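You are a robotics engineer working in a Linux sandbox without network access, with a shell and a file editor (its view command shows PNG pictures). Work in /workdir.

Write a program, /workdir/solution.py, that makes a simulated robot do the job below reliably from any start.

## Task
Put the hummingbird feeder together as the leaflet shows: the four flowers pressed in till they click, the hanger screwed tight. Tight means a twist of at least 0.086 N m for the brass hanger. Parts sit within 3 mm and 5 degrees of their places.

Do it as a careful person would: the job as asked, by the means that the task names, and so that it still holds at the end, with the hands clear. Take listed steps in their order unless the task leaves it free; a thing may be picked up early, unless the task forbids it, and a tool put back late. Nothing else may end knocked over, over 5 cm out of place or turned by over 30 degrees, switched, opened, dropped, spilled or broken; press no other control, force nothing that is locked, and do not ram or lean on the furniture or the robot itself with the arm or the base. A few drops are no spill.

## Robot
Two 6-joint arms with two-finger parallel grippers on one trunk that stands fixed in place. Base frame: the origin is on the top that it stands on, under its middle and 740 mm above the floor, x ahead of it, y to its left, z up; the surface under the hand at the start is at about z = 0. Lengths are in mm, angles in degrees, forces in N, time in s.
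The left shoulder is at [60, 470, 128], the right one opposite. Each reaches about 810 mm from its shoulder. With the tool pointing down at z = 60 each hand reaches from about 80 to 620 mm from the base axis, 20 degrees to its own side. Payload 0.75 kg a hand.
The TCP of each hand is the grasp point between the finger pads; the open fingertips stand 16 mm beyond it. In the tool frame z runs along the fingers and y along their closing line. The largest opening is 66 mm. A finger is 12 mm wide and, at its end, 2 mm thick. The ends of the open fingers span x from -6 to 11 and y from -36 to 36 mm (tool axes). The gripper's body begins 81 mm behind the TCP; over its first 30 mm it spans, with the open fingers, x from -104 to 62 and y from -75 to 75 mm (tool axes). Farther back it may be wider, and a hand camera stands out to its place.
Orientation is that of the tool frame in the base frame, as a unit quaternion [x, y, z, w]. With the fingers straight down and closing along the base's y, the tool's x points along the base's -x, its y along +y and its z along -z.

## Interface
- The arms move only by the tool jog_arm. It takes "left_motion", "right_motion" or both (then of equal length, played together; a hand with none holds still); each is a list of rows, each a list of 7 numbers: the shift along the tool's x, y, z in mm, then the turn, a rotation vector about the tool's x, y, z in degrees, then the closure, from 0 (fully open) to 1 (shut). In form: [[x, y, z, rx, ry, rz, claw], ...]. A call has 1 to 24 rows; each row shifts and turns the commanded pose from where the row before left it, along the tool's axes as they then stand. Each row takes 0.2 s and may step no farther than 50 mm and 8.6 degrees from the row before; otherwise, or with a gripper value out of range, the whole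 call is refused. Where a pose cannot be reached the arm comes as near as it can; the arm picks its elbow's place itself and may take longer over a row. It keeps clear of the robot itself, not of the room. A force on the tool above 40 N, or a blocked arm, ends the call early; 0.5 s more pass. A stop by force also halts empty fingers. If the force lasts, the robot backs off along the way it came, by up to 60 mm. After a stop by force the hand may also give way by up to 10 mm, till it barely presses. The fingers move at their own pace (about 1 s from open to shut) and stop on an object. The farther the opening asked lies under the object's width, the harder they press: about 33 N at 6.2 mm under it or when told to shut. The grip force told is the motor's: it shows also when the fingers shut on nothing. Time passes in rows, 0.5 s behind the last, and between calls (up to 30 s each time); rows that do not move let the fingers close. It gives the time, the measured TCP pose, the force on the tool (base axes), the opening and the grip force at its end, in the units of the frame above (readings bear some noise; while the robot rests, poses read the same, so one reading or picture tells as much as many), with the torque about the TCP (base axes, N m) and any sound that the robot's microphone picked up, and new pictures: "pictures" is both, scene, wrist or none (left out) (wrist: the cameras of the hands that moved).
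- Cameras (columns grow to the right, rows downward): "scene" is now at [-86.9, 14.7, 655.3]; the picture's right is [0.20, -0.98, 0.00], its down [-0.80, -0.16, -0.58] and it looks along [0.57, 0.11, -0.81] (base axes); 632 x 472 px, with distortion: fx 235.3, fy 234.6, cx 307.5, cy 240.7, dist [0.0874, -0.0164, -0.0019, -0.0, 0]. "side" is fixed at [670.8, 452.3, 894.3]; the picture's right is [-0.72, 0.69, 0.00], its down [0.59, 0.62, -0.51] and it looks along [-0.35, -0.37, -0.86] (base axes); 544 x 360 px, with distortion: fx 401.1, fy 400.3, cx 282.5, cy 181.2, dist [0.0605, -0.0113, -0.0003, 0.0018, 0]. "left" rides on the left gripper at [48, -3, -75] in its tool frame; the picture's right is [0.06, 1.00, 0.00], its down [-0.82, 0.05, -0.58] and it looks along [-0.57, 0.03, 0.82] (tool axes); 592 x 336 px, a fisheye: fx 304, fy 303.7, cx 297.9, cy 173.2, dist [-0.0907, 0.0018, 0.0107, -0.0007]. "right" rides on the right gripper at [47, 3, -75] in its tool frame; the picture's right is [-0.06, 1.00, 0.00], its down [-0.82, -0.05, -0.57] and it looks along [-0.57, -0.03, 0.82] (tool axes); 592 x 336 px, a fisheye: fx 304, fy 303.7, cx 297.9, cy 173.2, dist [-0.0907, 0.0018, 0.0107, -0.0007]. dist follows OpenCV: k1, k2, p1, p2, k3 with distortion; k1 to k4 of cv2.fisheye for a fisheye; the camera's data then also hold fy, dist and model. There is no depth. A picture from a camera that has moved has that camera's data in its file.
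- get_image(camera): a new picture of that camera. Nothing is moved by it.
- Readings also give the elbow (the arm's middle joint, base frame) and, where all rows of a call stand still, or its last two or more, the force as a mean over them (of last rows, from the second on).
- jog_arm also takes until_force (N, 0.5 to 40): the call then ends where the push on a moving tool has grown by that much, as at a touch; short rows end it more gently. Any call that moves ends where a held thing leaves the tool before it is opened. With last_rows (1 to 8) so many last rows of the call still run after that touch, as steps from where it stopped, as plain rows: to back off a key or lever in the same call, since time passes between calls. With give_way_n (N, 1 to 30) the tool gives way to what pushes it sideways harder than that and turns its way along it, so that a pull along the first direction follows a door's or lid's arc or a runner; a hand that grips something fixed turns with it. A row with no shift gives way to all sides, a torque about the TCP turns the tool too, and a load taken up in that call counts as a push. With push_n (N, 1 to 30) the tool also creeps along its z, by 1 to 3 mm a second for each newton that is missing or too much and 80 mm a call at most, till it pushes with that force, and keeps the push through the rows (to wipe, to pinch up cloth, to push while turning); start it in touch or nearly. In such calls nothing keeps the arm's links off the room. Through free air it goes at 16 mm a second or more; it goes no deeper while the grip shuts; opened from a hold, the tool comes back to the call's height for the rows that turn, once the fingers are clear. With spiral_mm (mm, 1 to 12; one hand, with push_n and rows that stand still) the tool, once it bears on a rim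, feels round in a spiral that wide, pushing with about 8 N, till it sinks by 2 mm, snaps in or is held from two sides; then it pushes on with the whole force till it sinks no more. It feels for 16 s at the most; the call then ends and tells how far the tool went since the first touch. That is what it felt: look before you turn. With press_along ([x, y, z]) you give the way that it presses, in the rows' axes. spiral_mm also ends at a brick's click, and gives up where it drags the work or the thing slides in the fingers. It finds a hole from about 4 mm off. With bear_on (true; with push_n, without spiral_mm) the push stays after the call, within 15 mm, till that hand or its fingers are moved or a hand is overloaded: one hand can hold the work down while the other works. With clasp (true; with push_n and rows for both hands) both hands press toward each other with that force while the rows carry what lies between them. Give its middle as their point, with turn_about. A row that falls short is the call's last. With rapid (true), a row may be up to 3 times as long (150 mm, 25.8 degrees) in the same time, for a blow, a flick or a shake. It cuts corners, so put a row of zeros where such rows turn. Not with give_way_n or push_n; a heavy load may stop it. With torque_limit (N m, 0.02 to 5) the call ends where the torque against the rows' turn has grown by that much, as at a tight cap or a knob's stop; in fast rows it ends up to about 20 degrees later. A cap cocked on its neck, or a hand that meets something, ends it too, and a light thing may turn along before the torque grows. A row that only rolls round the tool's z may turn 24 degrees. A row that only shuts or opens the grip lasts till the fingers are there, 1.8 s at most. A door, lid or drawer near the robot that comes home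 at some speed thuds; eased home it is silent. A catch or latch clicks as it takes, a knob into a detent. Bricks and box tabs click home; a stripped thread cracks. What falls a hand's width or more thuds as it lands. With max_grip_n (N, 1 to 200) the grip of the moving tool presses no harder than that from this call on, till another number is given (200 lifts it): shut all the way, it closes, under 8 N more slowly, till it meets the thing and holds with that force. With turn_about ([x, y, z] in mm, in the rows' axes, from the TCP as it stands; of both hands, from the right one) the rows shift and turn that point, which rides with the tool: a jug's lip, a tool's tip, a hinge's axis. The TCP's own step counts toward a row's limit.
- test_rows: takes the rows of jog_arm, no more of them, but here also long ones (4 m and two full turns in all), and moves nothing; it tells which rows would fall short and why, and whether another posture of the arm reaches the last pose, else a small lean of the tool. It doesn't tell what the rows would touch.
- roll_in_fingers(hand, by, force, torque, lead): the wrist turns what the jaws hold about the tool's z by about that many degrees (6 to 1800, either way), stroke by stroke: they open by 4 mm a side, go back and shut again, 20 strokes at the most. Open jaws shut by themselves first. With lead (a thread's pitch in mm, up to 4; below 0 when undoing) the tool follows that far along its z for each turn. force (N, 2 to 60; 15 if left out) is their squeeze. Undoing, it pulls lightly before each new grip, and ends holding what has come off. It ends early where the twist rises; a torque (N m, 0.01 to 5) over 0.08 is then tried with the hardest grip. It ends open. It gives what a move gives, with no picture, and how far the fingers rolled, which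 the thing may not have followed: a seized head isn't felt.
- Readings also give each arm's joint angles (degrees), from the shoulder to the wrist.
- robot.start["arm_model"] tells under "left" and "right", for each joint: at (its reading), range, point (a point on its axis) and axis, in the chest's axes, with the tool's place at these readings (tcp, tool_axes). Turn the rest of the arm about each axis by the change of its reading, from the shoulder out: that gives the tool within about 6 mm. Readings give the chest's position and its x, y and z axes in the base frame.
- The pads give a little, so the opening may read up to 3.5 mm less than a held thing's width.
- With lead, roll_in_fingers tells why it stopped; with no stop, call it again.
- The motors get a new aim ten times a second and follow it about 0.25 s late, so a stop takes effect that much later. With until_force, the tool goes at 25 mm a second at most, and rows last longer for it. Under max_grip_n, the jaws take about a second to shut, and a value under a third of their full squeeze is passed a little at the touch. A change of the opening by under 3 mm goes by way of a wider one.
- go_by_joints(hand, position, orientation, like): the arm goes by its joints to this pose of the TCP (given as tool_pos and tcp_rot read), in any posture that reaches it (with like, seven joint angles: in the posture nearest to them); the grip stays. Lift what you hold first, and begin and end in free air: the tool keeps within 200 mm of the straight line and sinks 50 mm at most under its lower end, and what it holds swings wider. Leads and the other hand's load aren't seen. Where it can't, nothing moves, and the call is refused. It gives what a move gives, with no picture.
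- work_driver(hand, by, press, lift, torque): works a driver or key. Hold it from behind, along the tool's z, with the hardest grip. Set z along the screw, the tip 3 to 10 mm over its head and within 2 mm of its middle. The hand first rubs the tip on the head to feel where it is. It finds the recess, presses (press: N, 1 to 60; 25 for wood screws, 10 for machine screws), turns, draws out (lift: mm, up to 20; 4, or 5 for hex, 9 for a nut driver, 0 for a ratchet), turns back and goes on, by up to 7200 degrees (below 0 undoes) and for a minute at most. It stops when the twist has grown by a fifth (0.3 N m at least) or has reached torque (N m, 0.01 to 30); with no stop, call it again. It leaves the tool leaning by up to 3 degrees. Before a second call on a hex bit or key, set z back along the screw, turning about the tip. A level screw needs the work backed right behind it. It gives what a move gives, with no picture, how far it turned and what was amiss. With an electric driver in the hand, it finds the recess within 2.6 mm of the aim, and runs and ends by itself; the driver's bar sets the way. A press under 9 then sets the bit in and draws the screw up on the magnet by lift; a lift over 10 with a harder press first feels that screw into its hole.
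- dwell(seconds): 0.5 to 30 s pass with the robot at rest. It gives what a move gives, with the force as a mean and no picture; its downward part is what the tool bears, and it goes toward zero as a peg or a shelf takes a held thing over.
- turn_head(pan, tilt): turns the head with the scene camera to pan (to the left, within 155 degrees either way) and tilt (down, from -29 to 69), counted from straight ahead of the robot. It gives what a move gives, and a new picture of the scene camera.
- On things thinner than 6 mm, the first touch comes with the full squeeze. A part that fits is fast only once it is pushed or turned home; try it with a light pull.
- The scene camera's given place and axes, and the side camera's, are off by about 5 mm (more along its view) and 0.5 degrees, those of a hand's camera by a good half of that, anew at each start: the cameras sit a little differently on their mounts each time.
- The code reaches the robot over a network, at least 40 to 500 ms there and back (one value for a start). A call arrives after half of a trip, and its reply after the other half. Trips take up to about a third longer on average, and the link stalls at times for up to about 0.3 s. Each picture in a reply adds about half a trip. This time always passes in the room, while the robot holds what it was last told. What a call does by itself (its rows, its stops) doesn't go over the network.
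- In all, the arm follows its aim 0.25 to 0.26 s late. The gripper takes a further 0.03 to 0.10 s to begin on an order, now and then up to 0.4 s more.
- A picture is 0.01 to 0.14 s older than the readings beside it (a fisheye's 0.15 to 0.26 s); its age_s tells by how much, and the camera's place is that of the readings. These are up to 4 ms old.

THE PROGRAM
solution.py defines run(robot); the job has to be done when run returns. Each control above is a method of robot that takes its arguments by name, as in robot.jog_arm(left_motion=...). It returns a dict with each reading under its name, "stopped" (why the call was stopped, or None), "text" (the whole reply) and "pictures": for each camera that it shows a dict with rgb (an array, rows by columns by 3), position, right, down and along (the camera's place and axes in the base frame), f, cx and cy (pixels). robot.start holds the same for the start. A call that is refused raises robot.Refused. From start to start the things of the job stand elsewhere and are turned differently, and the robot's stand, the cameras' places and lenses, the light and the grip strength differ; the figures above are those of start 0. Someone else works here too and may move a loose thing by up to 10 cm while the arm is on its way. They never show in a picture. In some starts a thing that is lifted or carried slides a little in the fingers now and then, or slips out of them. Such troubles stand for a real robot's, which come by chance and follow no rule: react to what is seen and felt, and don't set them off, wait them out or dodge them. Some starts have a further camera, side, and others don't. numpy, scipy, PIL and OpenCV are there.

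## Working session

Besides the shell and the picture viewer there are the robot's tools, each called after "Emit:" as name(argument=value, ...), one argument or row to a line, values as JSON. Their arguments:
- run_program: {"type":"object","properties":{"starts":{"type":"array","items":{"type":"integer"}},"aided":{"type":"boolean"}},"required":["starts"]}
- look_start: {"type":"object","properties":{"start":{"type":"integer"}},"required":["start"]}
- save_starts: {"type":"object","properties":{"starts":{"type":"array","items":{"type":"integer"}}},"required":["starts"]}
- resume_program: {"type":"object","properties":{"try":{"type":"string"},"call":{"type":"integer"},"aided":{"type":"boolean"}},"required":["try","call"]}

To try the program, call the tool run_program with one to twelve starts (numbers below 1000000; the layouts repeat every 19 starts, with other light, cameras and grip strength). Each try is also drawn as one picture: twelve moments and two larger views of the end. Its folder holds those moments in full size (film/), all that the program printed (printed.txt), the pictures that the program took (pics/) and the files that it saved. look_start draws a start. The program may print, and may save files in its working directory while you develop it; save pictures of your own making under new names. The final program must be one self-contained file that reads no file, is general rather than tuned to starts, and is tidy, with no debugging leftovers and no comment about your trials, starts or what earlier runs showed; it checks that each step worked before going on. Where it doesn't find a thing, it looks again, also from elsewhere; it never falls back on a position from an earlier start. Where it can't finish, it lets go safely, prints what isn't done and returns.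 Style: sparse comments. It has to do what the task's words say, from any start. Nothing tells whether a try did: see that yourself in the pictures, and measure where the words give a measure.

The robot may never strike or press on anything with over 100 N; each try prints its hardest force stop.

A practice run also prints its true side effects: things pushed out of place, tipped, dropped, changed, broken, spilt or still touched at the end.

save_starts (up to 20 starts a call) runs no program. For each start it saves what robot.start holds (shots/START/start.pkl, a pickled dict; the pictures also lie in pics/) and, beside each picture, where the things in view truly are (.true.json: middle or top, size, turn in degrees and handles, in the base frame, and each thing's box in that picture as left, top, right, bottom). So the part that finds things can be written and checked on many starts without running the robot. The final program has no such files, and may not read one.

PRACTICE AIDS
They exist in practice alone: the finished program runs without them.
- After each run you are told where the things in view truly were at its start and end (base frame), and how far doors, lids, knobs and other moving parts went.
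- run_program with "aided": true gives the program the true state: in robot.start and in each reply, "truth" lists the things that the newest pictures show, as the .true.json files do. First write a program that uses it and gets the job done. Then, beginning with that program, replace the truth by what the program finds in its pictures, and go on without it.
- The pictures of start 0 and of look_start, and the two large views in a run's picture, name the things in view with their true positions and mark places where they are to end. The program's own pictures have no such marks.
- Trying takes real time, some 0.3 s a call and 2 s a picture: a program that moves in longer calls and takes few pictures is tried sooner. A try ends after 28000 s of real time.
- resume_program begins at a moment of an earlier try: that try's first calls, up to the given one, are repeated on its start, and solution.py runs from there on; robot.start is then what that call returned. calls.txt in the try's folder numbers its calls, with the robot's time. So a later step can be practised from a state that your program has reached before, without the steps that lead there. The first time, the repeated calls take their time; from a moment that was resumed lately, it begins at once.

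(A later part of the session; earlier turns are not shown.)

```bash
cd /workdir; cat src/g_job.py
```

```text
# ---------------------------------------------------------------- the job

HOVER, DIP = 5.0, 6.5
TIGHT = 0.16


def reconcile(thing, base, sights, tilt):
    """The poses of a part and of the feeder's base, from (view's number, view, part, fit), with each view's own error taken out."""
    centre = thing.pose.p
    spread = [4] * 3 + [np.radians(tilt)] * 3 + [30, 30, 0.2, 0.002, 0.002, 1] + ([1.5] * 3 + [0.007] * 3) * 2
    H, g = np.diag(1 / np.square(spread)), np.zeros(24)
    for k, view, part, found in sights:
        middle = Pose(part.shape.middle)
        guess = part.pose * middle
        J = np.zeros((6, 24))
        for first in (0 if part is thing else 6, 12 + 6 * k):
            J[:, first:first + 6] = np.eye(6)
            J[:3, first + 3:first + 6] = np.cross(np.eye(3), guess.p - centre).T
        weighted = J.T @ np.linalg.inv(found.spread(view))
        H += weighted @ J
        g += weighted @ guess.error_to(found.pose * middle)
    steps = np.linalg.solve(H, g).reshape(4, 6)
    return [Pose(centre + step[:3], exp(step[3:])) * part.pose.shifted(-centre) for part, step in zip((thing, base), steps)]


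def squeezed(grip, in_hand):
    """How a part lies in the hand once the pads have centred it."""
    R = swing(in_hand.axis, in_hand.axis * [1, 0, 1]) @ in_hand.R
    if grip is RING:
        R = swing(R[:, 1], EY * np.sign(R[1, 1])) @ R
    return Pose(in_hand(grip.height * UP) * [1, 0, 1] - grip.height * R[:, 2], R)


class Job:
    def __init__(self, robot):
        self.robot = robot
        self.arms = []
        self.arms += [Arm(robot, side, self.arms) for side in ('left', 'right')]
        self.room = Room(self.arms)
        self.finder, self.planner = Finder(robot, self.room), Planner(self.room)
        self.calibrated = False
        self.setbacks = self.misses = 0
        self.twists = []

    def remaining(self):
        fitted = [thing.kind for thing in self.room.feeder]
        return [kind for kind in STEPS for _ in range(kind.count - fitted.count(kind))]

    def run(self):
        rounds = 0
        while self.remaining() and self.setbacks < 8 and rounds < 60:
            rounds += 1
            self.planner.daring = 2 * self.setbacks
            if not self.attempt(self.advance, self.remaining()[0]):
                self.setbacks += 1
                self.finder.fallen = True
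                for arm in self.arms:
                    self.attempt(self.recover, arm)
        for arm in self.arms:
            if arm.held and not self.attempt(self.put_aside, arm):
                self.attempt(self.lower_and_let_go, arm)
            self.attempt(self.room.park, arm)
        if self.remaining():
            print('Not done:', ', '.join(kind.name for kind in self.remaining()))
        else:
            print('The feeder is put together.')

    def attempt(self, action, *arguments):
        try:
            action(*arguments)
            return True
        except (Setback, self.robot.Refused) as setback:
            print('Setback:', setback)
            return False

    def advance(self, kind):
        """Looks round, then moves one thing: a part toward its seat, or the basin to where both arms reach it."""
        room, planner = self.room, self.planner
        if not self.calibrated:
            self.finder.calibrate()
            self.calibrated = True
        self.finder.survey(kind)
        arm = next((arm for arm in self.arms if arm.held), None)
        thing = arm.held if arm else self.choose(kind)
        seats = [Pose(planner.basin_spot(thing)[0])] if thing.kind is BASIN else room.seats(thing.kind)
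        if not arm:
            costs, hands = planner.ways(thing, thing.pose)
            if room.started(thing):
                return self.make_fast(thing, costs, hands)
            k, hold = planner.plan(thing, seats, costs)[:2]
            arm = self.arms[k]
            self.reach_for(arm, thing, thing.kind.holds[hold][0], hands[k, hold])
            self.close_on(arm, thing)
            arm.held, self.misses = thing, 0
            self.lift(arm)
        self.check_hold(arm, arm.look())
        target, hand, final = planner.plan(thing, seats, self.present_hold(arm), regrasp=self.misses > 1)[2:]
        if final and thing.kind is not BASIN:
            self.mount(arm, target, hand)
        else:
            self.set_down(arm, target, hand)

    def choose(self, kind):
        room, basin = self.room, self.room.feeder[0]
        between_arms = np.mean([arm.home.p for arm in self.arms], axis=0) - 80 * EX
        parts = sorted((thing for thing in room.loose if thing.kind is kind), key=lambda t: norm(t.pose.p - between_arms))
        for part in parts:
            if room.started(part) or room.on_feeder(part) and self.planner.can_take(part):
                return part
        _, lack, present_lack = self.planner.basin_spot(basin)
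        pressing = lack < 10 or kind is CUP or self.setbacks > 1
        if kind is not HANGER and present_lack > lack + (12 if pressing else 40) and self.planner.can_take(basin):
            return basin
        parts = list(filter(self.planner.can_take, parts)) or parts
        if not parts:
            raise Setback(f'no {kind.name} is to be seen')
        return parts[self.setbacks // 3 % len(parts)]

    # Taking and leaving

    def reach_for(self, arm, thing, grip, hand):
        self.room.park(self.room.partner(arm))
        arm.opening = grip.opening
        self.room.travel(arm, hand.backed(60))
        arm.grip = grip
        for back in (22, 0):
            hand = self.retarget(arm, thing, hand)
            arm.line(hand.backed(back))
        if grip is not FINGERTIPS:
            arm.settle(self.retarget(arm, thing, hand), 1.3)

    def retarget(self, arm, thing, hand):
        """Looks at the thing again, and gives the hand's pose for where it is now."""
        view, z = self.room.isolate(arm.look(), thing), thing.pose.p[2]
        heights = self.room.supports(thing.pose.p, 15) if thing.kind is HANGER and not stance(thing.pose) else []
        propped = z > 19 or min(abs(thing.pose.tilt - tilt) for tilt in thing.kind.tilts) > 6
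        fits = [locate(view, thing, 25, (height - z) * UP, slack=(15, 15, 6), tilt=5 if propped else 1.5, yaw=8)
                for height in [height for height in heights if abs(height - z) < 20] or [z]]
        found = max(fits, key=lambda found: found.share)
        if not (found.good() or found.good(0.4, 100)) or norm((found.pose.p - thing.pose.p) * LEVEL) > 22:
            self.finder.forget(thing)
            raise Setback(f'the {thing.kind.name} is not where it was')
        pose, line = turned_right(view, thing.kind, found).pose, None
        self.room.place(thing, upright(pose.p, pose.yaw) if thing.kind is BASIN else pose)
        if stance(pose) % 180:
            line = heading(pose.axis) + 90
        elif arm.grip.yaw is not None:
            line = heading(pose.R[:, 1]) + arm.grip.yaw
        spin = 0 if line is None else wrap(line - heading(hand.R[:, 1]), 180)
        return hand_on(arm.grip, pose, turn(UP, spin) @ hand.R)

    def close_on(self, arm, thing):
        arm.open(0)
        arm.in_hand = squeezed(arm.grip, arm.pose.inv() * thing.pose)
        if abs(arm.width - arm.grip.width + 0.5) > 3.5:
            raise Setback(f'the {thing.kind.name} is not properly gripped')

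    def lift(self, arm):
        part = arm.pose * arm.in_hand
        on_rod = norm((part.p - self.room.feeder[0].pose.p) * LEVEL) < 10 and arm.held.kind is not BASIN
        arm.line(arm.pose.shifted(max(20, on_rod * (arm.held.kind.mouth + 10 - part.p[2])) * UP))

    def check_hold(self, arm, view):
        """Sees how the thing lies in the fingers; it may have slid or swung."""
        thing = arm.held
        if not arm.holding:
            raise Setback(f'the {thing.kind.name} has left the fingers')
        view, shape = self.room.isolate(view, thing), thing.kind.shape
        found = fit(view, shape, arm.pose * arm.in_hand, tilt=10, spin=FIXED if arm.grip is RING else 10)
        if not found.good(0.75) and arm.grip is not RING:
            pinch = Pose(arm.grip.pinch)
            guesses = [arm.pose * pinch * Pose(slide * UP, turn(EY, pivot)) * pinch.inv() * arm.in_hand
                       for slide, pivot in zip(*combinations([0, 7], [0, -15, 15, -35, 35, -60, 60]))]
            found = max(found, search(view, shape, guesses, 8, keep=6, tilt=10, spin=10), key=Fit.merit)
        if found.good(0.5, 15):
            arm.in_hand = arm.pose.inv() * found.pose
        self.room.place(thing, arm.pose * arm.in_hand)
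        return found

    def present_hold(self, arm):
        """Costs by arm and hold that leave only the one nearest to how the thing is held."""
        axis, holds = arm.in_hand.axis, arm.held.kind.holds
        lean = np.degrees(np.arctan2(-axis[0], -axis[2]))
        off = [abs(wrap(lean - other)) + 1000 * (grip is not arm.grip) for grip, other in holds]
        costs = np.full((2, len(holds)), np.inf)
        costs[self.arms.index(arm), np.argmin(off)] = 0
        return costs

    def carrying_to(self, arm, target, hand):
        """The pose near that hand which has the held thing at the target's point and along its axis."""
        part = hand * arm.in_hand
        part = Pose(target.p, swing(part.axis, target.axis) @ part.R)
        if arm.held.kind is COVER:
            # The leaflet has the ports in line with the basin's spokes.
            part = Pose(part.p, turn(UP, wrap(self.room.feeder[0].pose.yaw - part.yaw, 30)) @ part.R)
        return part * arm.in_hand.inv()

    def set_down(self, arm, target, hand):
        thing = arm.held
        self.room.travel(arm, self.carrying_to(arm, target.shifted(20 * UP), hand))
        self.check_hold(arm, arm.look())
        arm.line(self.carrying_to(arm, target.shifted(6 * UP), arm.pose), 7)
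        arm.line(self.carrying_to(arm, target.shifted(-2 * UP), arm.pose), 3, learn=False)
        rest = arm.pose * arm.in_hand
        self.room.place(thing, Pose(rest.p * LEVEL + target.p * UP, swing(rest.axis, target.axis) @ rest.R))
        self.finder.forget(thing)
        self.let_go(arm)

    def let_go(self, arm):
        if arm.opening == 0:
            arm.press(2)
        arm.held = None
        arm.open(max(arm.grip.opening, min(arm.width + 10, OPENING) * (arm.opening == 0)))
        arm.grip = None
        arm.line(arm.chain.within_reach(arm.pose.backed(45)), 8)

    def recover(self, arm):
        """Brings the hand into free air after a setback, still holding what it carries."""
        thing = arm.held
        if thing:
            self.room.place(thing, arm.pose * arm.in_hand)
            if not self.room.started(thing):
                if arm.holding:
                    return self.lift(arm)
                self.room.place(thing, upright(thing.pose.p * LEVEL, thing.pose.yaw))
                self.finder.forget(thing)
        if arm.grip:
            self.let_go(arm)

    def put_aside(self, arm):
        kind = arm.held.kind
        spots = [kind.resting(spot, tilt, yaw) for spot in self.planner.free_spots(arm.held)
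                 for tilt in kind.tilts for yaw in range(0, 360 if tilt % 180 else 1, 45)]
        self.set_down(arm, *self.planner.plan(arm.held, spots or [kind.resting(arm.pose.p * LEVEL, 0, 0)], self.present_hold(arm))[2:4])

    def lower_and_let_go(self, arm):
        drop = self.room.gaps(arm.pose, arm.balls(), arm.held).min()
        arm.line(arm.pose.shifted(-excess(drop) * UP), learn=False)
        self.let_go(arm)

    # Putting together

    def watch(self, arm, point):
        """Brings the other hand's camera to look on from the side."""
        self.room.face(self.room.partner(arm), point, 250, 30)

    def measure(self, arm, thing):
        """Both hands' cameras tell where the thing is against the feeder."""
        room, base = self.room, self.room.base
        views = [arm.look(), room.partner(arm).look()]
        own = arm.held and self.check_hold(arm, views[0])
        tilt = FIXED if thing.kind is HANGER else 10
        sights = []
        for k, whole in enumerate(views):
            view, shift = room.isolate(whole, base), np.zeros(3)
            found = locate(view, base, 25, slack=6, tilt=1.5, spin=10)
            if found.good(0.5, 80):
                sights.append((k, view, base, found))
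                shift = found.pose.p - base.pose.p
            for flower in (part for part in room.feeder if part.kind is FLOWER):
                view = room.isolate(whole, flower)
                found = fit(view, flower.shape, flower.pose.shifted(shift), slack=4, tilt=1.5, spin=5)
                if found.good(0.75, 30):
                    sights.append((k, view, flower, found))
            view = room.isolate(whole, thing)
            found = own if own and not k else locate(view, thing, 8, shift, slack=6, tilt=tilt, spin=10)
            if found.good(0.4, 15):
                sights.append((k, view, thing, found))
        for subject in (base, thing):
            if not any(sight[2] is subject for sight in sights):
                if subject is not arm.held:
                    self.finder.forget(subject)
                raise Setback(f'the {subject.kind.name} is not to be seen')
        thing.pose, pose = reconcile(thing, base, sights, 5 * tilt)
        room.place(base, upright(pose.p * LEVEL + base.kind.seat * UP, pose.yaw))
        arm.in_hand = arm.pose.inv() * thing.pose

    def mount(self, arm, seat, hand):
        thing, base = arm.held, self.room.base
        kind, on_base = thing.kind, base.pose.inv() * seat
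        depth = kind.mouth - kind.seat
        self.room.travel(arm, self.carrying_to(arm, seat.shifted((depth + 18) * UP), hand))
        self.watch(arm, seat.p * LEVEL + (0.6 * kind.mouth + 10) * UP)
        self.misses += 1
        arm.heard = ''
        self.enter(arm, on_base.shifted(depth * UP))
        if kind is HANGER:
            return self.screw(arm, thing)
        seat = base.pose * on_base
        arm.line(self.carrying_to(arm, seat.shifted(-UP), arm.pose), 5, learn=False)
        thing.pose = Pose(seat.p, (arm.pose * arm.in_hand).R)
        clicked = self.press_home(arm, thing)
        if kind is FLOWER and not clicked:
            raise Setback('the flower has not clicked')
        self.accept(arm, thing, 4 if clicked else 2.5)

    def press_home(self, arm, thing):
        for force in (9, 12, 15, 18) if thing.kind is FLOWER else [7]:
            if 'snap' not in arm.heard:
                arm.press(force)
        self.let_go(arm)
        return 'snap' in arm.heard

    def enter(self, arm, mouth):
        """Lines the held part up over the mouth and dips it; after a miss it lifts and tries a little aside."""
        thing, base = arm.held, self.room.base
        for attempt in range(9):
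            aside = turn(UP, 137.5 * attempt) @ EX * (0.4 + 0.15 * attempt) * (attempt > 1)
            self.line_up(arm, mouth.shifted(aside))
            before = arm.q
            part = arm.pose(arm.in_hand.p)
            arm.dip(part, part[2] - (base.pose * mouth).p[2] + DIP)
            self.measure(arm, thing)
            off = thing.pose.p - (base.pose * mouth).p
            if off[2] < -1.7 and norm(off[:2]) < 6:
                return
            arm.follow(np.array([np.r_[arm.q[0], before[1] - 0.1, arm.q[2:]]]) + arm.bias, learn=False)
        raise Setback(f'the {thing.kind.name} does not go in')

    def line_up(self, arm, mouth):
        """Brings the held part a little above the mouth, onto the arc along which it will dip."""
        thing = arm.held
        for _ in range(6):
            self.measure(arm, thing)
            target, sinking = self.room.base.pose * mouth, arm.dip_per_degree(thing.pose.p)
            rise, height = sinking / sinking[2], thing.pose.p[2] - target.p[2]
            goal = self.carrying_to(arm, target.shifted(HOVER * rise), arm.pose)
            shift = target.p + height * rise - thing.pose.p
            if norm(shift) > 6 or abs(height - HOVER) > 4 or np.degrees(norm(arm.pose.error_to(goal)[3:])) > 2.2:
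                if self.room.gaps(goal, hand_balls(arm.width), thing).min() < 0:
                    raise Setback(f'no room to line up the {thing.kind.name}')
                arm.line(goal, 6)
            elif norm(shift) > 0.7:
                arm.nudge(thing.pose.p, shift)
            if norm(shift) < 1.5 and abs(height - HOVER) < 4:
                return

    def accept(self, arm, thing, within):
        """Counts the part as fitted once it is seen to sit in its place."""
        room = self.room
        self.measure(arm, thing)
        off = min((thing.pose.p - seat.p for seat in room.seats(thing.kind)), key=norm)
        if norm(off[:2]) > max(within, 2.5) or abs(off[2]) > within or thing.pose.tilt > 2 * max(within, 2.2):
            raise Setback(f'the {thing.kind.name} does not sit right')
        thing.pose = upright(thing.pose.p - off, thing.pose.yaw)
        if thing.kind is COVER:
            thing.shape = COVER_ON_BASIN
        room.loose.remove(thing)
        room.feeder.append(thing)
        self.setbacks = 0
        print(f'Fitted the {thing.kind.name}, {norm(off):.1f} mm from its place.')

    def make_fast(self, thing, costs, hands):
        """Goes on with a part that is already in the feeder: screws the hanger, or pushes a flower with the fingertips."""
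        hold = thing.kind.holds.index((thing.kind.grips[0], 0))
        k = np.argmin(costs[:, hold])
        if np.isinf(costs[k, hold]):
            raise Setback(f'the {thing.kind.name} is out of reach')
        arm, grip = self.arms[k], RING if thing.kind is HANGER else FINGERTIPS
        arm.heard = ''
        self.reach_for(arm, thing, grip, hand_on(grip, thing.pose, hands.R[k, hold]))
        if thing.kind is HANGER:
            self.close_on(arm, thing)
            return self.screw(arm, thing)
        clicked = self.press_home(arm, thing)
        self.watch(arm, thing.pose.p)
        self.accept(arm, thing, 4 if clicked else 1.2)

    def screw(self, arm, hanger):
        """Half turns with regrips, pressing down so that the feeder does not turn along."""
        self.room.park(self.room.partner(arm))
        arm.held = None
        for _ in range(14):
            if self.stroke(arm, hanger):
                break
            arm.press(2)
            arm.open(50)
            arm.send([arm.aim - [0, 0, 0, 0, 0, 180]])
            arm.settle(hand_on(RING, hanger.pose, hand_turn(heading(arm.pose.R[:, 1]) - 90)), 1.3)
            self.close_on(arm, hanger)
        else:
            raise Setback('the hanger does not get tight')
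        self.let_go(arm)
        self.watch(arm, hanger.pose.p)
        self.accept(arm, hanger, 2.5)

    def stroke(self, arm, hanger):
        """Turns the hanger about its own axis to the wrist's end; True once the twist shows that it is tight."""
        start, roll, done = arm.pose, arm.q[5], 0
        centre = Pose((start * arm.in_hand).p)
        while roll + done < 149:
            free = min(np.median(self.twists + [0.08] * 3), 0.14)
            seating = np.mean(self.twists[-2:] or 0) > free + 0.06
            step = min(6 if seating else 30, 150 - roll - done)
            angles = np.linspace(done, done + step, int(step / 7.6) + 2)[bool(done):]
            path = arm.chain.joints(centre * Pose(R=turn(UP, -angles)) * centre.inv() * start, roll + angles)
            arm.send([arm.pushing_aim(q, 16 if seating else 12) for q in path - arm.bias], wait=1)
            done, pose = done + step, arm.pose * arm.in_hand
            hanger.pose = upright([*pose.p[:2], np.clip(pose.p[2], HANGER.seat, HANGER.seat + 4)], pose.yaw)
            if not arm.holding:
                raise Setback('the hanger has left the fingers')
            self.twists.append(arm.twist)
            if len(self.twists) > 3 and np.mean(self.twists[-3:]) > free + TIGHT:
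                return True
        return False


def run(robot):
    Job(robot).run()
```

```bash
cd /workdir; cat src/e_room.py src/f_plan.py
```

```text
# ---------------------------------------------------------------- the table

CELL = 3.0
LEANING = 0.45   # the leaflet leans back by more than this
XS, YS = np.arange(-30, 1000, CELL), np.arange(-780, 780, CELL)


def from_above(view, image, z):
    return view.sample(image, view.project(lattice(XS, YS, z)).reshape(len(XS), len(YS), 2))


def square(size):
    return np.ones((int(size / CELL),) * 2, np.uint8)


def pressure(gaps, margin):
    return (excess(margin, gaps) ** 2).sum(axis=-1)


class Room:
    """What stands where, and how the hands can move among it."""

    def __init__(self, arms):
        self.arms = arms
        self.loose, self.feeder = [], []
        self.board = self.table = self.tall = None
        self.fixtures = [(0, 0, 45, 900)] + [(*arm.chain.shoulder[:2], *size) for arm in arms for size in ((105, 30), (65, 175))]

    @property
    def things(self):
        return self.feeder + self.loose

    @property
    def base(self):
        """What the next part goes on."""
        return self.feeder[:2][-1]

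    def partner(self, arm):
        return self.arms[1 - self.arms.index(arm)]

    def place(self, thing, pose):
        """Notes a thing's new pose; the parts of the feeder move as one."""
        change = pose * thing.pose.inv()
        for part in self.feeder if thing in self.feeder else []:
            part.pose = change * part.pose
        thing.pose = pose

    def seats(self, kind):
        points = self.feeder[1].pose(PORTS) if kind is FLOWER else [self.feeder[0].pose.p]
        taken = [part.pose.p for part in self.feeder if part.kind is kind]
        return [Pose(point * LEVEL + kind.seat * UP) for point in points if all(norm((point - p) * LEVEL) > 20 for p in taken)]

    def started(self, thing):
        """True for a flower in a port or the hanger on the rod, which have yet to be made fast."""
        kind, pose = thing.kind, thing.pose
        return (kind in (FLOWER, HANGER) and len(self.feeder) > 1 and pose.tilt < 15 and pose.p[2] < kind.mouth - 2
                and any(norm((pose.p - seat.p) * [1, 1, 0.5]) < 7 for seat in self.seats(kind)))

    def supports(self, point, doubt):
        outside = self.from_board(point[None])[0] - 4
        heights = [0] * bool(outside > -doubt) + [BOARD_TOP] * bool(outside < doubt)
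        if len(self.feeder) > 1 and norm((point - self.feeder[0].pose.p) * LEVEL) < 80 + doubt:
            heights += [FLOWER.mouth, (HANGER.seat if self.feeder[-1].kind is CUP else FLOWER.seat) + 2]
        return heights

    def chart(self, view):
        """Finds the table top, and takes wide stretches that are not plain table (the leaflet, the wall) as tall."""
        shades = np.log(cv2.GaussianBlur(view.rgb, (0, 0), 1) + 0.1 * view.light)
        slope = np.hypot(*np.gradient(shades, axis=(0, 1))).max(axis=2)
        usual = np.median(view.sample(slope, view.project(lattice(range(120, 480, 10), range(-300, 300, 10), 0))))
        labels = ndimage.label(cv2.morphologyEx(np.uint8(slope < max(3 * usual, 0.015)), cv2.MORPH_OPEN, disc(7)))[0]
        plain = np.uint8(labels == 1 + np.argmax(np.bincount(labels.ravel())[1:])) * np.uint8(255)
        outline = cv2.convexHull(cv2.findNonZero(from_above(view, plain, 0)))
        self.table = cv2.fillConvexPoly(np.zeros((len(XS), len(YS)), np.uint8), outline, 1)
        other = from_above(view, ~plain & ~view.hidden, 0) > 127
        for thing in self.things:
            other &= np.hypot(XS[:, None] - thing.pose.p[0], YS - thing.pose.p[1]) > thing.kind.radius
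        tall = cv2.erode(cv2.morphologyEx(np.uint8(other), cv2.MORPH_OPEN, square(270)), disc(5))
        tall[XS < 400] = 0
        self.tall = np.minimum(cv2.distanceTransform(1 - tall, cv2.DIST_L2, 5) * CELL, 500)

    def find_board(self, view):
        wood = np.uint8(from_above(view, view.mask('wood'), BOARD_TOP) > 127) & self.table & (self.tall > 0)
        wood = cv2.morphologyEx(cv2.morphologyEx(wood, cv2.MORPH_CLOSE, disc(7)), cv2.MORPH_OPEN, disc(17))
        outlines = cv2.findContours(wood, cv2.RETR_EXTERNAL, cv2.CHAIN_APPROX_SIMPLE)[0]
        for outline in sorted(outlines, key=cv2.contourArea):
            corners = np.array([XS[0], YS[0]]) + CELL * cv2.boxPoints(cv2.minAreaRect(outline))[:, ::-1]
            sides = np.array(sorted(np.diff(corners[:3], axis=0), key=norm, reverse=True))
            if abs(norm(sides) - 2 * BOARD_HALF).max() < 45:
                self.board = upright([*corners.mean(axis=0), 0], heading(sides[0]))
                self.refit_board(view)

    def refit_board(self, view):
        options = dict(slack=(8, 8, 0.3), tilt=0.2, spin=2)
        found = max(fit(view, BOARD, self.board, **options), search(view, BOARD, [self.board], 20, **options), key=Fit.merit)
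        if found.good(0.5, 60):
            self.board = upright(found.pose.p * LEVEL, found.pose.yaw)

    def from_tall(self, points):
        if self.tall is None:
            return np.full(points.shape[:-1], 500.0)
        cells = (points[..., 1::-1] - [YS[0], XS[0]]) / CELL
        return View.sample(self.tall, cells.reshape(-1, *cells.shape[-2:]), outside=500).reshape(points.shape[:-1])

    def from_board(self, points):
        if self.board is None:
            return np.full(points.shape[:-1], 500.0)
        outside = abs(self.board.inv()(points)[..., :2]) - BOARD_HALF
        return norm(excess(outside)) + np.minimum(outside.max(axis=-1), 0)

    def leads(self, view, kind):
        """Points toward which the view shows a patch like that kind's, the clearest first."""
        inner, outer = kind.footprint
        ticks = np.arange(-int(outer / CELL) - 8, int(outer / CELL) + 9) * CELL
        r = np.hypot(ticks, ticks[:, None])
        core, guard = (r >= inner) & (r <= outer), (r > outer + 10) & (r < outer + 22)
        colour = from_above(view, view.mask(kind.shape.colour) & ~view.hidden, kind.marks[0])
        score = cv2.filter2D(np.float32(colour) / 255, -1, core / core.sum() - guard / guard.sum())
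        score *= self.table & (self.tall > 0) & (XS[:, None] < 700)
        points = []
        while score.max() > 0.15 and len(points) < 9:
            i, j = np.unravel_index(np.argmax(score), score.shape)
            points.append(np.array([XS[i], YS[j], kind.marks[0]]))
            score[np.hypot(XS[:, None] - XS[i], YS - YS[j]) < outer + 12] = 0
        return points

    def isolate(self, view, thing):
        """The view without whatever might be taken for that thing or might hide it."""
        others = [other for other in self.things if other is not thing and other not in self.feeder[:2]]
        colour = thing.kind.shape.colour
        return view.without([(other.kind.shape, other.pose) for other in others if colour in ('red', other.kind.shape.colour)])

    def unexplained(self, view, kinds, margin):
        """The view without the known things of those kinds' colour; the basin and the cover may lie on each other."""
        colour = kinds[0].shape.colour
        pieces = [(shape, thing.pose) for thing in self.things for shape in (thing.kind.shape, thing.kind.shape.inset)]
        return view.without([(shape, pose) for shape, pose in pieces if shape and shape.colour == colour != 'red'], margin)

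    def gaps(self, poses, outline, ignore=None):
        """For each pose of this outline of balls: its gap to the table, then to each thing in the room."""
        points, radii = np.float32(poses(outline[:, :3])), outline[:, 3]
        x, y, z = np.moveaxis(points, -1, 0)

        def gap(level, top):
            return (np.maximum(level, z - top) - radii).min(axis=-1)

        gaps = [gap(-np.inf, 0), gap(self.from_tall(points - LEANING * z[..., None] * EX) - 8, 290), gap(self.from_board(points), BOARD_TOP)]
        gaps += [gap(np.hypot(x - cx, y - cy) - r, top) for cx, cy, r, top in self.fixtures]
        for thing in self.things:
            if thing is not ignore and not (ignore in self.feeder and thing in self.feeder):
                discs = [(r, *thing.pose(height * UP)) for r, height in thing.kind.outline]
                slant = norm(thing.pose.axis[:2])
                gaps.append(np.min([gap(np.hypot(x - cx, y - cy) - r, cz + r * slant) for r, cx, cy, cz in discs], axis=0))
        return np.stack(gaps, axis=-1)

    def touches(self, pose, outline):
        return self.gaps(pose, outline)[2:].min() < 0

    def on_feeder(self, thing):
        return norm((thing.pose(thing.shape.points) - self.feeder[0].pose.p) * LEVEL).min() < BASIN.radius

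    def gap_to_partner(self, arm, poses, outline):
        other = self.partner(arm)
        hand, (_, _, joints) = other.balls(), other.chain.frames(other.q + other.bias)
        body = np.vstack([np.c_[other.pose(hand[:, :3]), hand[:, 3]], balls(rod(joints[2], joints[3], 8), 45)])
        if other.held:
            body = np.vstack([body - [0, 0, sinking, 0] for sinking in (0, 20, 40)])
        distance, nearest = cKDTree(body[:, :3]).query(poses(outline[:, :3]))
        return (distance - body[nearest, 3] - outline[:, 3]).min(axis=-1)[..., None]

    def travel(self, arm, goal):
        """Goes up, across and down; no higher than needed, so that what slips does not fall far."""
        chain, outline = arm.chain, arm.balls()
        start, end = arm.q + arm.bias, chain.joints(goal)
        if not chain.allows(end - arm.bias, 1.5):
            raise Setback(f'the {arm.side} arm cannot reach')
        ends = chain.pose(np.array([start, end]))
        all_known = len(self.things) == 1 + sum(kind.count for kind in STEPS)
        floor = 25 if arm.held and all_known else 115
        routes = []
        for height in range(0, 331, 22):
            tops = chain.joints(chain.within_reach(ends.shifted(excess(height, ends.p[:, 2:]) * UP)), np.array([start[5], end[5]]))
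            poses = chain.pose(np.vstack([np.linspace(*tops, 16), np.linspace(start, tops[0], 4), np.linspace(end, tops[1], 4)]))
            gaps = np.c_[self.gaps(poses, outline, arm.held), self.gap_to_partner(arm, poses, outline)]
            across, legs, given = gaps[:16].min(axis=0), gaps[16:].min(axis=0), gaps[[16, 20]].min(axis=0)
            cost = height + pressure(across[:1], floor) + pressure(across[1:], 28) + 10 * pressure(legs, np.minimum(given, 15))
            if chain.allows(tops[1] - arm.bias, 1.5) and chain.allows(tops[0] - arm.bias, 1.5) and (np.minimum(across, legs + 3) > np.minimum(given - 2, 0)).all():
                routes.append((cost, [top for top, q in zip(tops, (start, end)) if abs(top - q).max() > 0.1] + [end]))
        if not routes:
            raise Setback(f'no clear way for the {arm.side} arm')
        arm.follow(np.array(min(routes, key=lambda route: route[0])[1]))

    def face(self, arm, point, distance, lean, yaw=0):
        """Brings the hand's camera to look at the point, as nearly from that side as there is room."""
        yaws, leans, farther = combinations(np.arange(-90, 91, 15), np.arange(-30, 56, 5), [0, 35, 70])
        R = hand_turn(heading(point - arm.chain.shoulder) + yaws, leans)
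        hands = Pose(point - apply(R, arm.mount.p + np.outer(distance + farther, SIGHT)), R)
        gaps = np.c_[self.gaps(hands, arm.balls(), arm.held), self.gap_to_partner(arm, hands, arm.balls())]
        sight = balls(arm.mount.p + np.outer(np.linspace(0, distance - 35, 12), SIGHT), 0)
        cost = (arm.chain.strain(hands) + ((leans - lean) / 8) ** 2 + ((yaws - yaw) / 25) ** 2 + (farther / 30) ** 2
                + pressure(gaps[:, :1], 110) / 50 + pressure(gaps[:, 1:], 40) / 50
                + pressure(self.gap_to_partner(arm, hands, sight), 20) / 20)
        cost[(gaps.min(axis=1) < 8) | (gaps[:, -1] < 25)] = np.inf
        if np.isinf(cost.min()):
            raise Setback(f'the {arm.side} hand has no room to look')
        self.travel(arm, hands[np.argmin(cost)])

    def park(self, *arms):
        """The hand that is farther from the feeder leaves first."""
        for arm in sorted(arms, key=lambda arm: -sum(norm(arm.pose.p - part.pose.p) for part in self.feeder)):
            if abs(arm.q + arm.bias - arm.chain.joints(arm.home)).max() > 8:
                self.travel(arm, arm.home)
            if not arm.in_step:
                arm.go_home_by_joints()


class Finder:
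    """Keeps the room up to date: the head camera gives leads, and a hand's camera follows them up."""

    def __init__(self, robot, room):
        self.robot, self.room = robot, room
        self.calibration = Calibration(room.arms)
        self.hints = []
        self.basin_seen = self.fallen = False

    def missing(self, kinds):
        if BASIN in kinds:
            return [] if self.basin_seen else [BASIN]
        return [kind for kind in kinds if sum(thing.kind is kind for thing in self.room.things) < kind.count]

    def forget(self, thing):
        if thing in self.room.feeder:
            self.basin_seen, self.room.feeder[0].place = False, None
        else:
            self.room.loose.remove(thing)
        self.hints.append((thing.kind, thing.pose.p * LEVEL + 15 * UP))

    def survey(self, needed, groups=([BASIN], [COVER], [CUP], [FLOWER, HANGER])):
        room = self.room
        room.park(*room.arms)
        view = View(self.robot.turn_head(pan=0, tilt=55)['pictures']['scene']).without_robot()
        room.chart(view)
        if room.board is None:
            room.find_board(view)
        for thing in room.feeder[:1] + room.loose:
            if not (any(arm.held is thing for arm in room.arms) or room.started(thing) or self.still_there(view, thing)):
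                self.forget(thing)
        hints, self.hints = self.hints, []
        for kinds in groups:
            for point in self.places_to_look(view, kinds, [point for kind, point in hints if kind in kinds], needed):
                if not self.missing(kinds):
                    break
                self.inspect(point, kinds)
            if not room.feeder:
                raise Setback('the basin is not to be seen')

    def still_there(self, view, thing):
        marks = view.project(thing.pose(np.outer(thing.kind.marks, UP)))
        return any(norm(view.project(point) - marks).min() < 8 for point in self.room.leads(view, thing.kind))

    def places_to_look(self, view, kinds, hints, needed):
        room = self.room
        for point in room.leads(room.unexplained(view, kinds, 5), kinds[-1]):
            if room.unexplained(view, kinds, 6).shows(view.project([point]))[0]:
                yield point
        yield from hints
        if room.board is not None and HANGER in kinds:
            yield from room.board([[-55, 0, 30], [55, 0, 30]])
        for point in sorted(lattice(range(150, 601, 150), range(-450, 451, 150), 15), key=lambda p: norm(p - 300 * EX)):
            if BASIN not in kinds and (needed not in kinds or any(thing.kind is needed for thing in room.loose)):
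                break
            if room.from_tall(point[None])[0] > 0 and room.gaps(Pose(point), balls(20 * UP, 0))[3:8].min() > 20:
                yield point

    def inspect(self, point, kinds):
        room = self.room
        arm = min(room.arms, key=lambda arm: norm(point - arm.chain.shoulder) + 1000 * bool(arm.held))
        room.face(arm, point, 290 if BASIN in kinds else 240, 30 if BASIN in kinds else 10)
        view = arm.look()
        if room.from_board(point[None])[0] < 80:
            room.refit_board(view)
        while self.missing(kinds):
            rest = room.unexplained(view, kinds, 3)
            spots = [spot for spot in room.leads(rest, self.missing(kinds)[-1]) if norm(spot - point) < 120]
            sightings = (recognise(rest, self.missing(kinds), spot, room, self.fallen) for spot in spots[:4])
            kind, found = next(filter(None, sightings), (None, None))
            if kind is None:
                break
            if kind is not BASIN:
                room.loose.append(Thing(kind, found.pose))
            elif not room.feeder:
                room.feeder.append(Thing(kind, upright(found.pose.p * LEVEL, found.pose.yaw)))
            self.basin_seen |= kind is BASIN
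            self.register(room.feeder[0] if kind is BASIN else room.loose[-1], [(arm, view, found)])

    def register(self, thing, sights):
        """Takes a thing's pose from (arm, view, fit) triples; True if they also served to calibrate the arms."""
        for _, _, found in sights:
            spin = (found.pose.inv() * thing.pose).yaw
            found.pose = found.pose * upright([0, 0, 0], spin - wrap(spin, thing.kind.period))
        pose = sights[0][2].pose
        on_table = thing.kind is BASIN or thing.kind is COVER and pose.p[2] < 8 and pose.tilt < 4
        used = on_table and self.calibration.add(thing, sights)
        if on_table:
            pose = self.calibration.pose(thing.place) if used else upright(pose.p * LEVEL, pose.yaw)
        self.room.place(thing, pose)
        return used

    def calibrate(self):
        """Each hand looks at its own fingers, then both look at the basin together from several sides."""
        room = self.room
        room.park(*room.arms)
        for arm in room.arms:
            arm.find_fingers()
        room.feeder, self.basin_seen, self.calibration = [], False, Calibration(room.arms)
        self.survey(None, [[BASIN]])
        basin = room.feeder[0]
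        for yaw, lean in ((0, 30), (-35, 35), (35, 25)):
            for arm in room.arms:
                room.face(arm, basin.pose(20 * UP), 290, lean, yaw)
            views = [(arm, arm.look()) for arm in room.arms]
            sights = [(arm, view, turned_right(view, BASIN, locate(view, basin, 120, tilt=8))) for arm, view in views]
            if not all(found.good(0.6, 100) for _, _, found in sights) or not self.register(basin, sights):
                raise Setback('the views of the basin do not agree')


# ---------------------------------------------------------------- planning

REGRASP = 16


def hand_on(grip, pose, R):
    """The hand, turned by R, that has the part at this pose in that grip."""
    return Pose(pose(grip.height * UP) - R @ np.array(grip.pinch, float), R)


def stance(pose):
    return 0 if pose.tilt < 10 else 180 if pose.tilt > 170 else pose.tilt


class Planner:
    """Chooses the arm, the hold and, where no hold suits both ends, a place on the table to regrasp at."""

    def __init__(self, room):
        self.room = room
        self.daring = 0
        self.random = np.random.default_rng(0)

    def ways(self, thing, pose, placing=False, back=60):
        """By arm and hold: the cost of the easiest hand that has the thing at this pose, and that hand."""
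        kind, tilt = thing.kind, stance(pose)
        if tilt % 180:
            yaws, tilts = heading(pose.axis) + np.array([180, 0]), np.array([tilt, -tilt])
        else:
            yaws, tilts = pose.yaw + np.arange(0, 360, 15), np.full(24, tilt)
        leans = wrap(np.array([[lean] for _, lean in kind.holds]) + tilts)
        R = hand_turn(yaws, leans)
        hands = Pose([hand_on(grip, pose, turns).p for (grip, _), turns in zip(kind.holds, R)], R)
        chains = [arm.chain for arm in self.room.arms]
        costs = np.array([(chain.strain(hands) + chain.strain(hands.backed(back))) / 2 for chain in chains])
        costs += np.where(abs(leans) < 60, (leans / 14) ** 2, np.inf) + self.daring * self.random.random(costs.shape)
        for grip in kind.grips:
            rows = np.array([[other is grip] for other, _ in kind.holds])
            if grip.yaw is not None and not placing and (grip is RING or not tilt):
                costs[:, rows & (abs(wrap(yaws - heading(pose.R[:, 1]) + 90 - grip.yaw, 180)) > 14)] = np.inf
            rows = rows & np.isfinite(costs).any(axis=0)
            if rows.any():
                gaps = self.room.gaps(hands[rows], hand_balls(grip.opening, grip.width), thing)
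                costs[:, rows] += np.where((gaps[:, 0] > -1.5) & (gaps[:, 1:].min(axis=1) > -self.daring / 3),
                                           12 * np.exp(-excess(gaps[:, 1:]) / 5).sum(axis=1) + grip.cost, np.inf)
        return costs.min(axis=2), hands[np.arange(len(leans)), costs.argmin(axis=2)]

    def can_take(self, thing):
        return np.isfinite(self.ways(thing, thing.pose)[0].min())

    def free_spots(self, thing):
        """A few well spread places with room for the thing and a leaning hand."""
        spots = lattice(range(190, 480, 20), range(-340, 341, 20), 0)
        gaps = self.room.gaps(Pose(spots), balls(-100 * UP, thing.kind.radius), thing)[:, 1:].min(axis=1)
        score = np.where(gaps > 25, np.minimum(gaps, 110) - 0.1 * norm(spots - thing.pose.p), -np.inf)
        for _ in range(5):
            if np.isfinite(score.max()):
                spot = spots[np.argmax(score)]
                score[norm(spots - spot) < 130] = -np.inf
                yield spot

    def stages(self, thing):
        """Poses to let go of it in, each with the costs of putting it there and of taking it up again."""
        kind = thing.kind
        for spot in self.free_spots(thing):
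            for tilt in (tilt for tilt in kind.tilts if tilt < 180):
                for yaw in range(0, 360, 30) if tilt else [0]:
                    again = self.ways(thing, kind.resting(spot, tilt, yaw), placing=True)[0]
                    # A part that rests on its side also settles there when let go a little beyond level.
                    for release in (tilt, 100) if 0 < tilt < 90 else [tilt]:
                        pose = kind.resting(spot, release, yaw)
                        yield (pose, *self.ways(thing, pose, placing=True), again + 20 * (kind is FLOWER and not tilt))

    def plan(self, thing, seats, start, regrasp=False):
        """The cheapest (arm, hold), given their costs at the start; then the next pose, its hand, and whether it is a seat."""
        kind = thing.kind
        too_steep = np.where([abs(lean) > kind.max_lean for _, lean in kind.holds], np.inf, 0)
        targets = []
        for seat in seats:
            costs, hands = self.ways(thing, seat, placing=True, back=kind.mouth - kind.seat + 35)
            targets.append((seat, costs + too_steep, hands))
        onward = np.array([costs for _, costs, _ in targets])
        if regrasp or (start + onward).min() > REGRASP:
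            stages = list(self.stages(thing))
            targets += [stage[:3] for stage in stages]
            direct, put, take = onward, *(np.reshape([stage[k] for stage in stages], (-1, *start.shape)) for k in (1, 3))
            for _ in range(3):
                rest = REGRASP + (take + onward.min(axis=0)).min(axis=(1, 2), initial=np.inf)
                onward = np.concatenate([direct, put + rest[:, None, None]])
            onward[:len(seats)] += 1000 * regrasp
        total = start + onward
        if np.isinf(total.min()):
            raise Setback(f'no way to handle the {kind.name}')
        target, arm, hold = np.unravel_index(np.argmin(total), total.shape)
        return arm, hold, targets[target][0], targets[target][2][arm, hold], target < len(seats)

    def basin_spot(self, basin):
        """The free place for the basin that both arms reach best, and how far it and the present one fall short."""
        spots = np.vstack([lattice(range(140, 480, 10), range(-250, 251, 10), 0), basin.pose.p * LEVEL])
        gaps = self.room.gaps(Pose(spots), balls(-200 * UP, BASIN.radius), basin)[:, 1:].min(axis=1)
        left, right = (norm((spots - arm.chain.shoulder) * LEVEL) for arm in self.room.arms)
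        lack = excess(right, 505) + 0.7 * excess(left, 525) + 2 * excess(215, norm(spots)) + 100 * (gaps < -5)
        best = np.argmin(np.where(gaps > 12, lack + 0.3 * excess(35, gaps) + 0.05 * (left + right), np.inf))
        return spots[best], lack[best], lack[-1]
```

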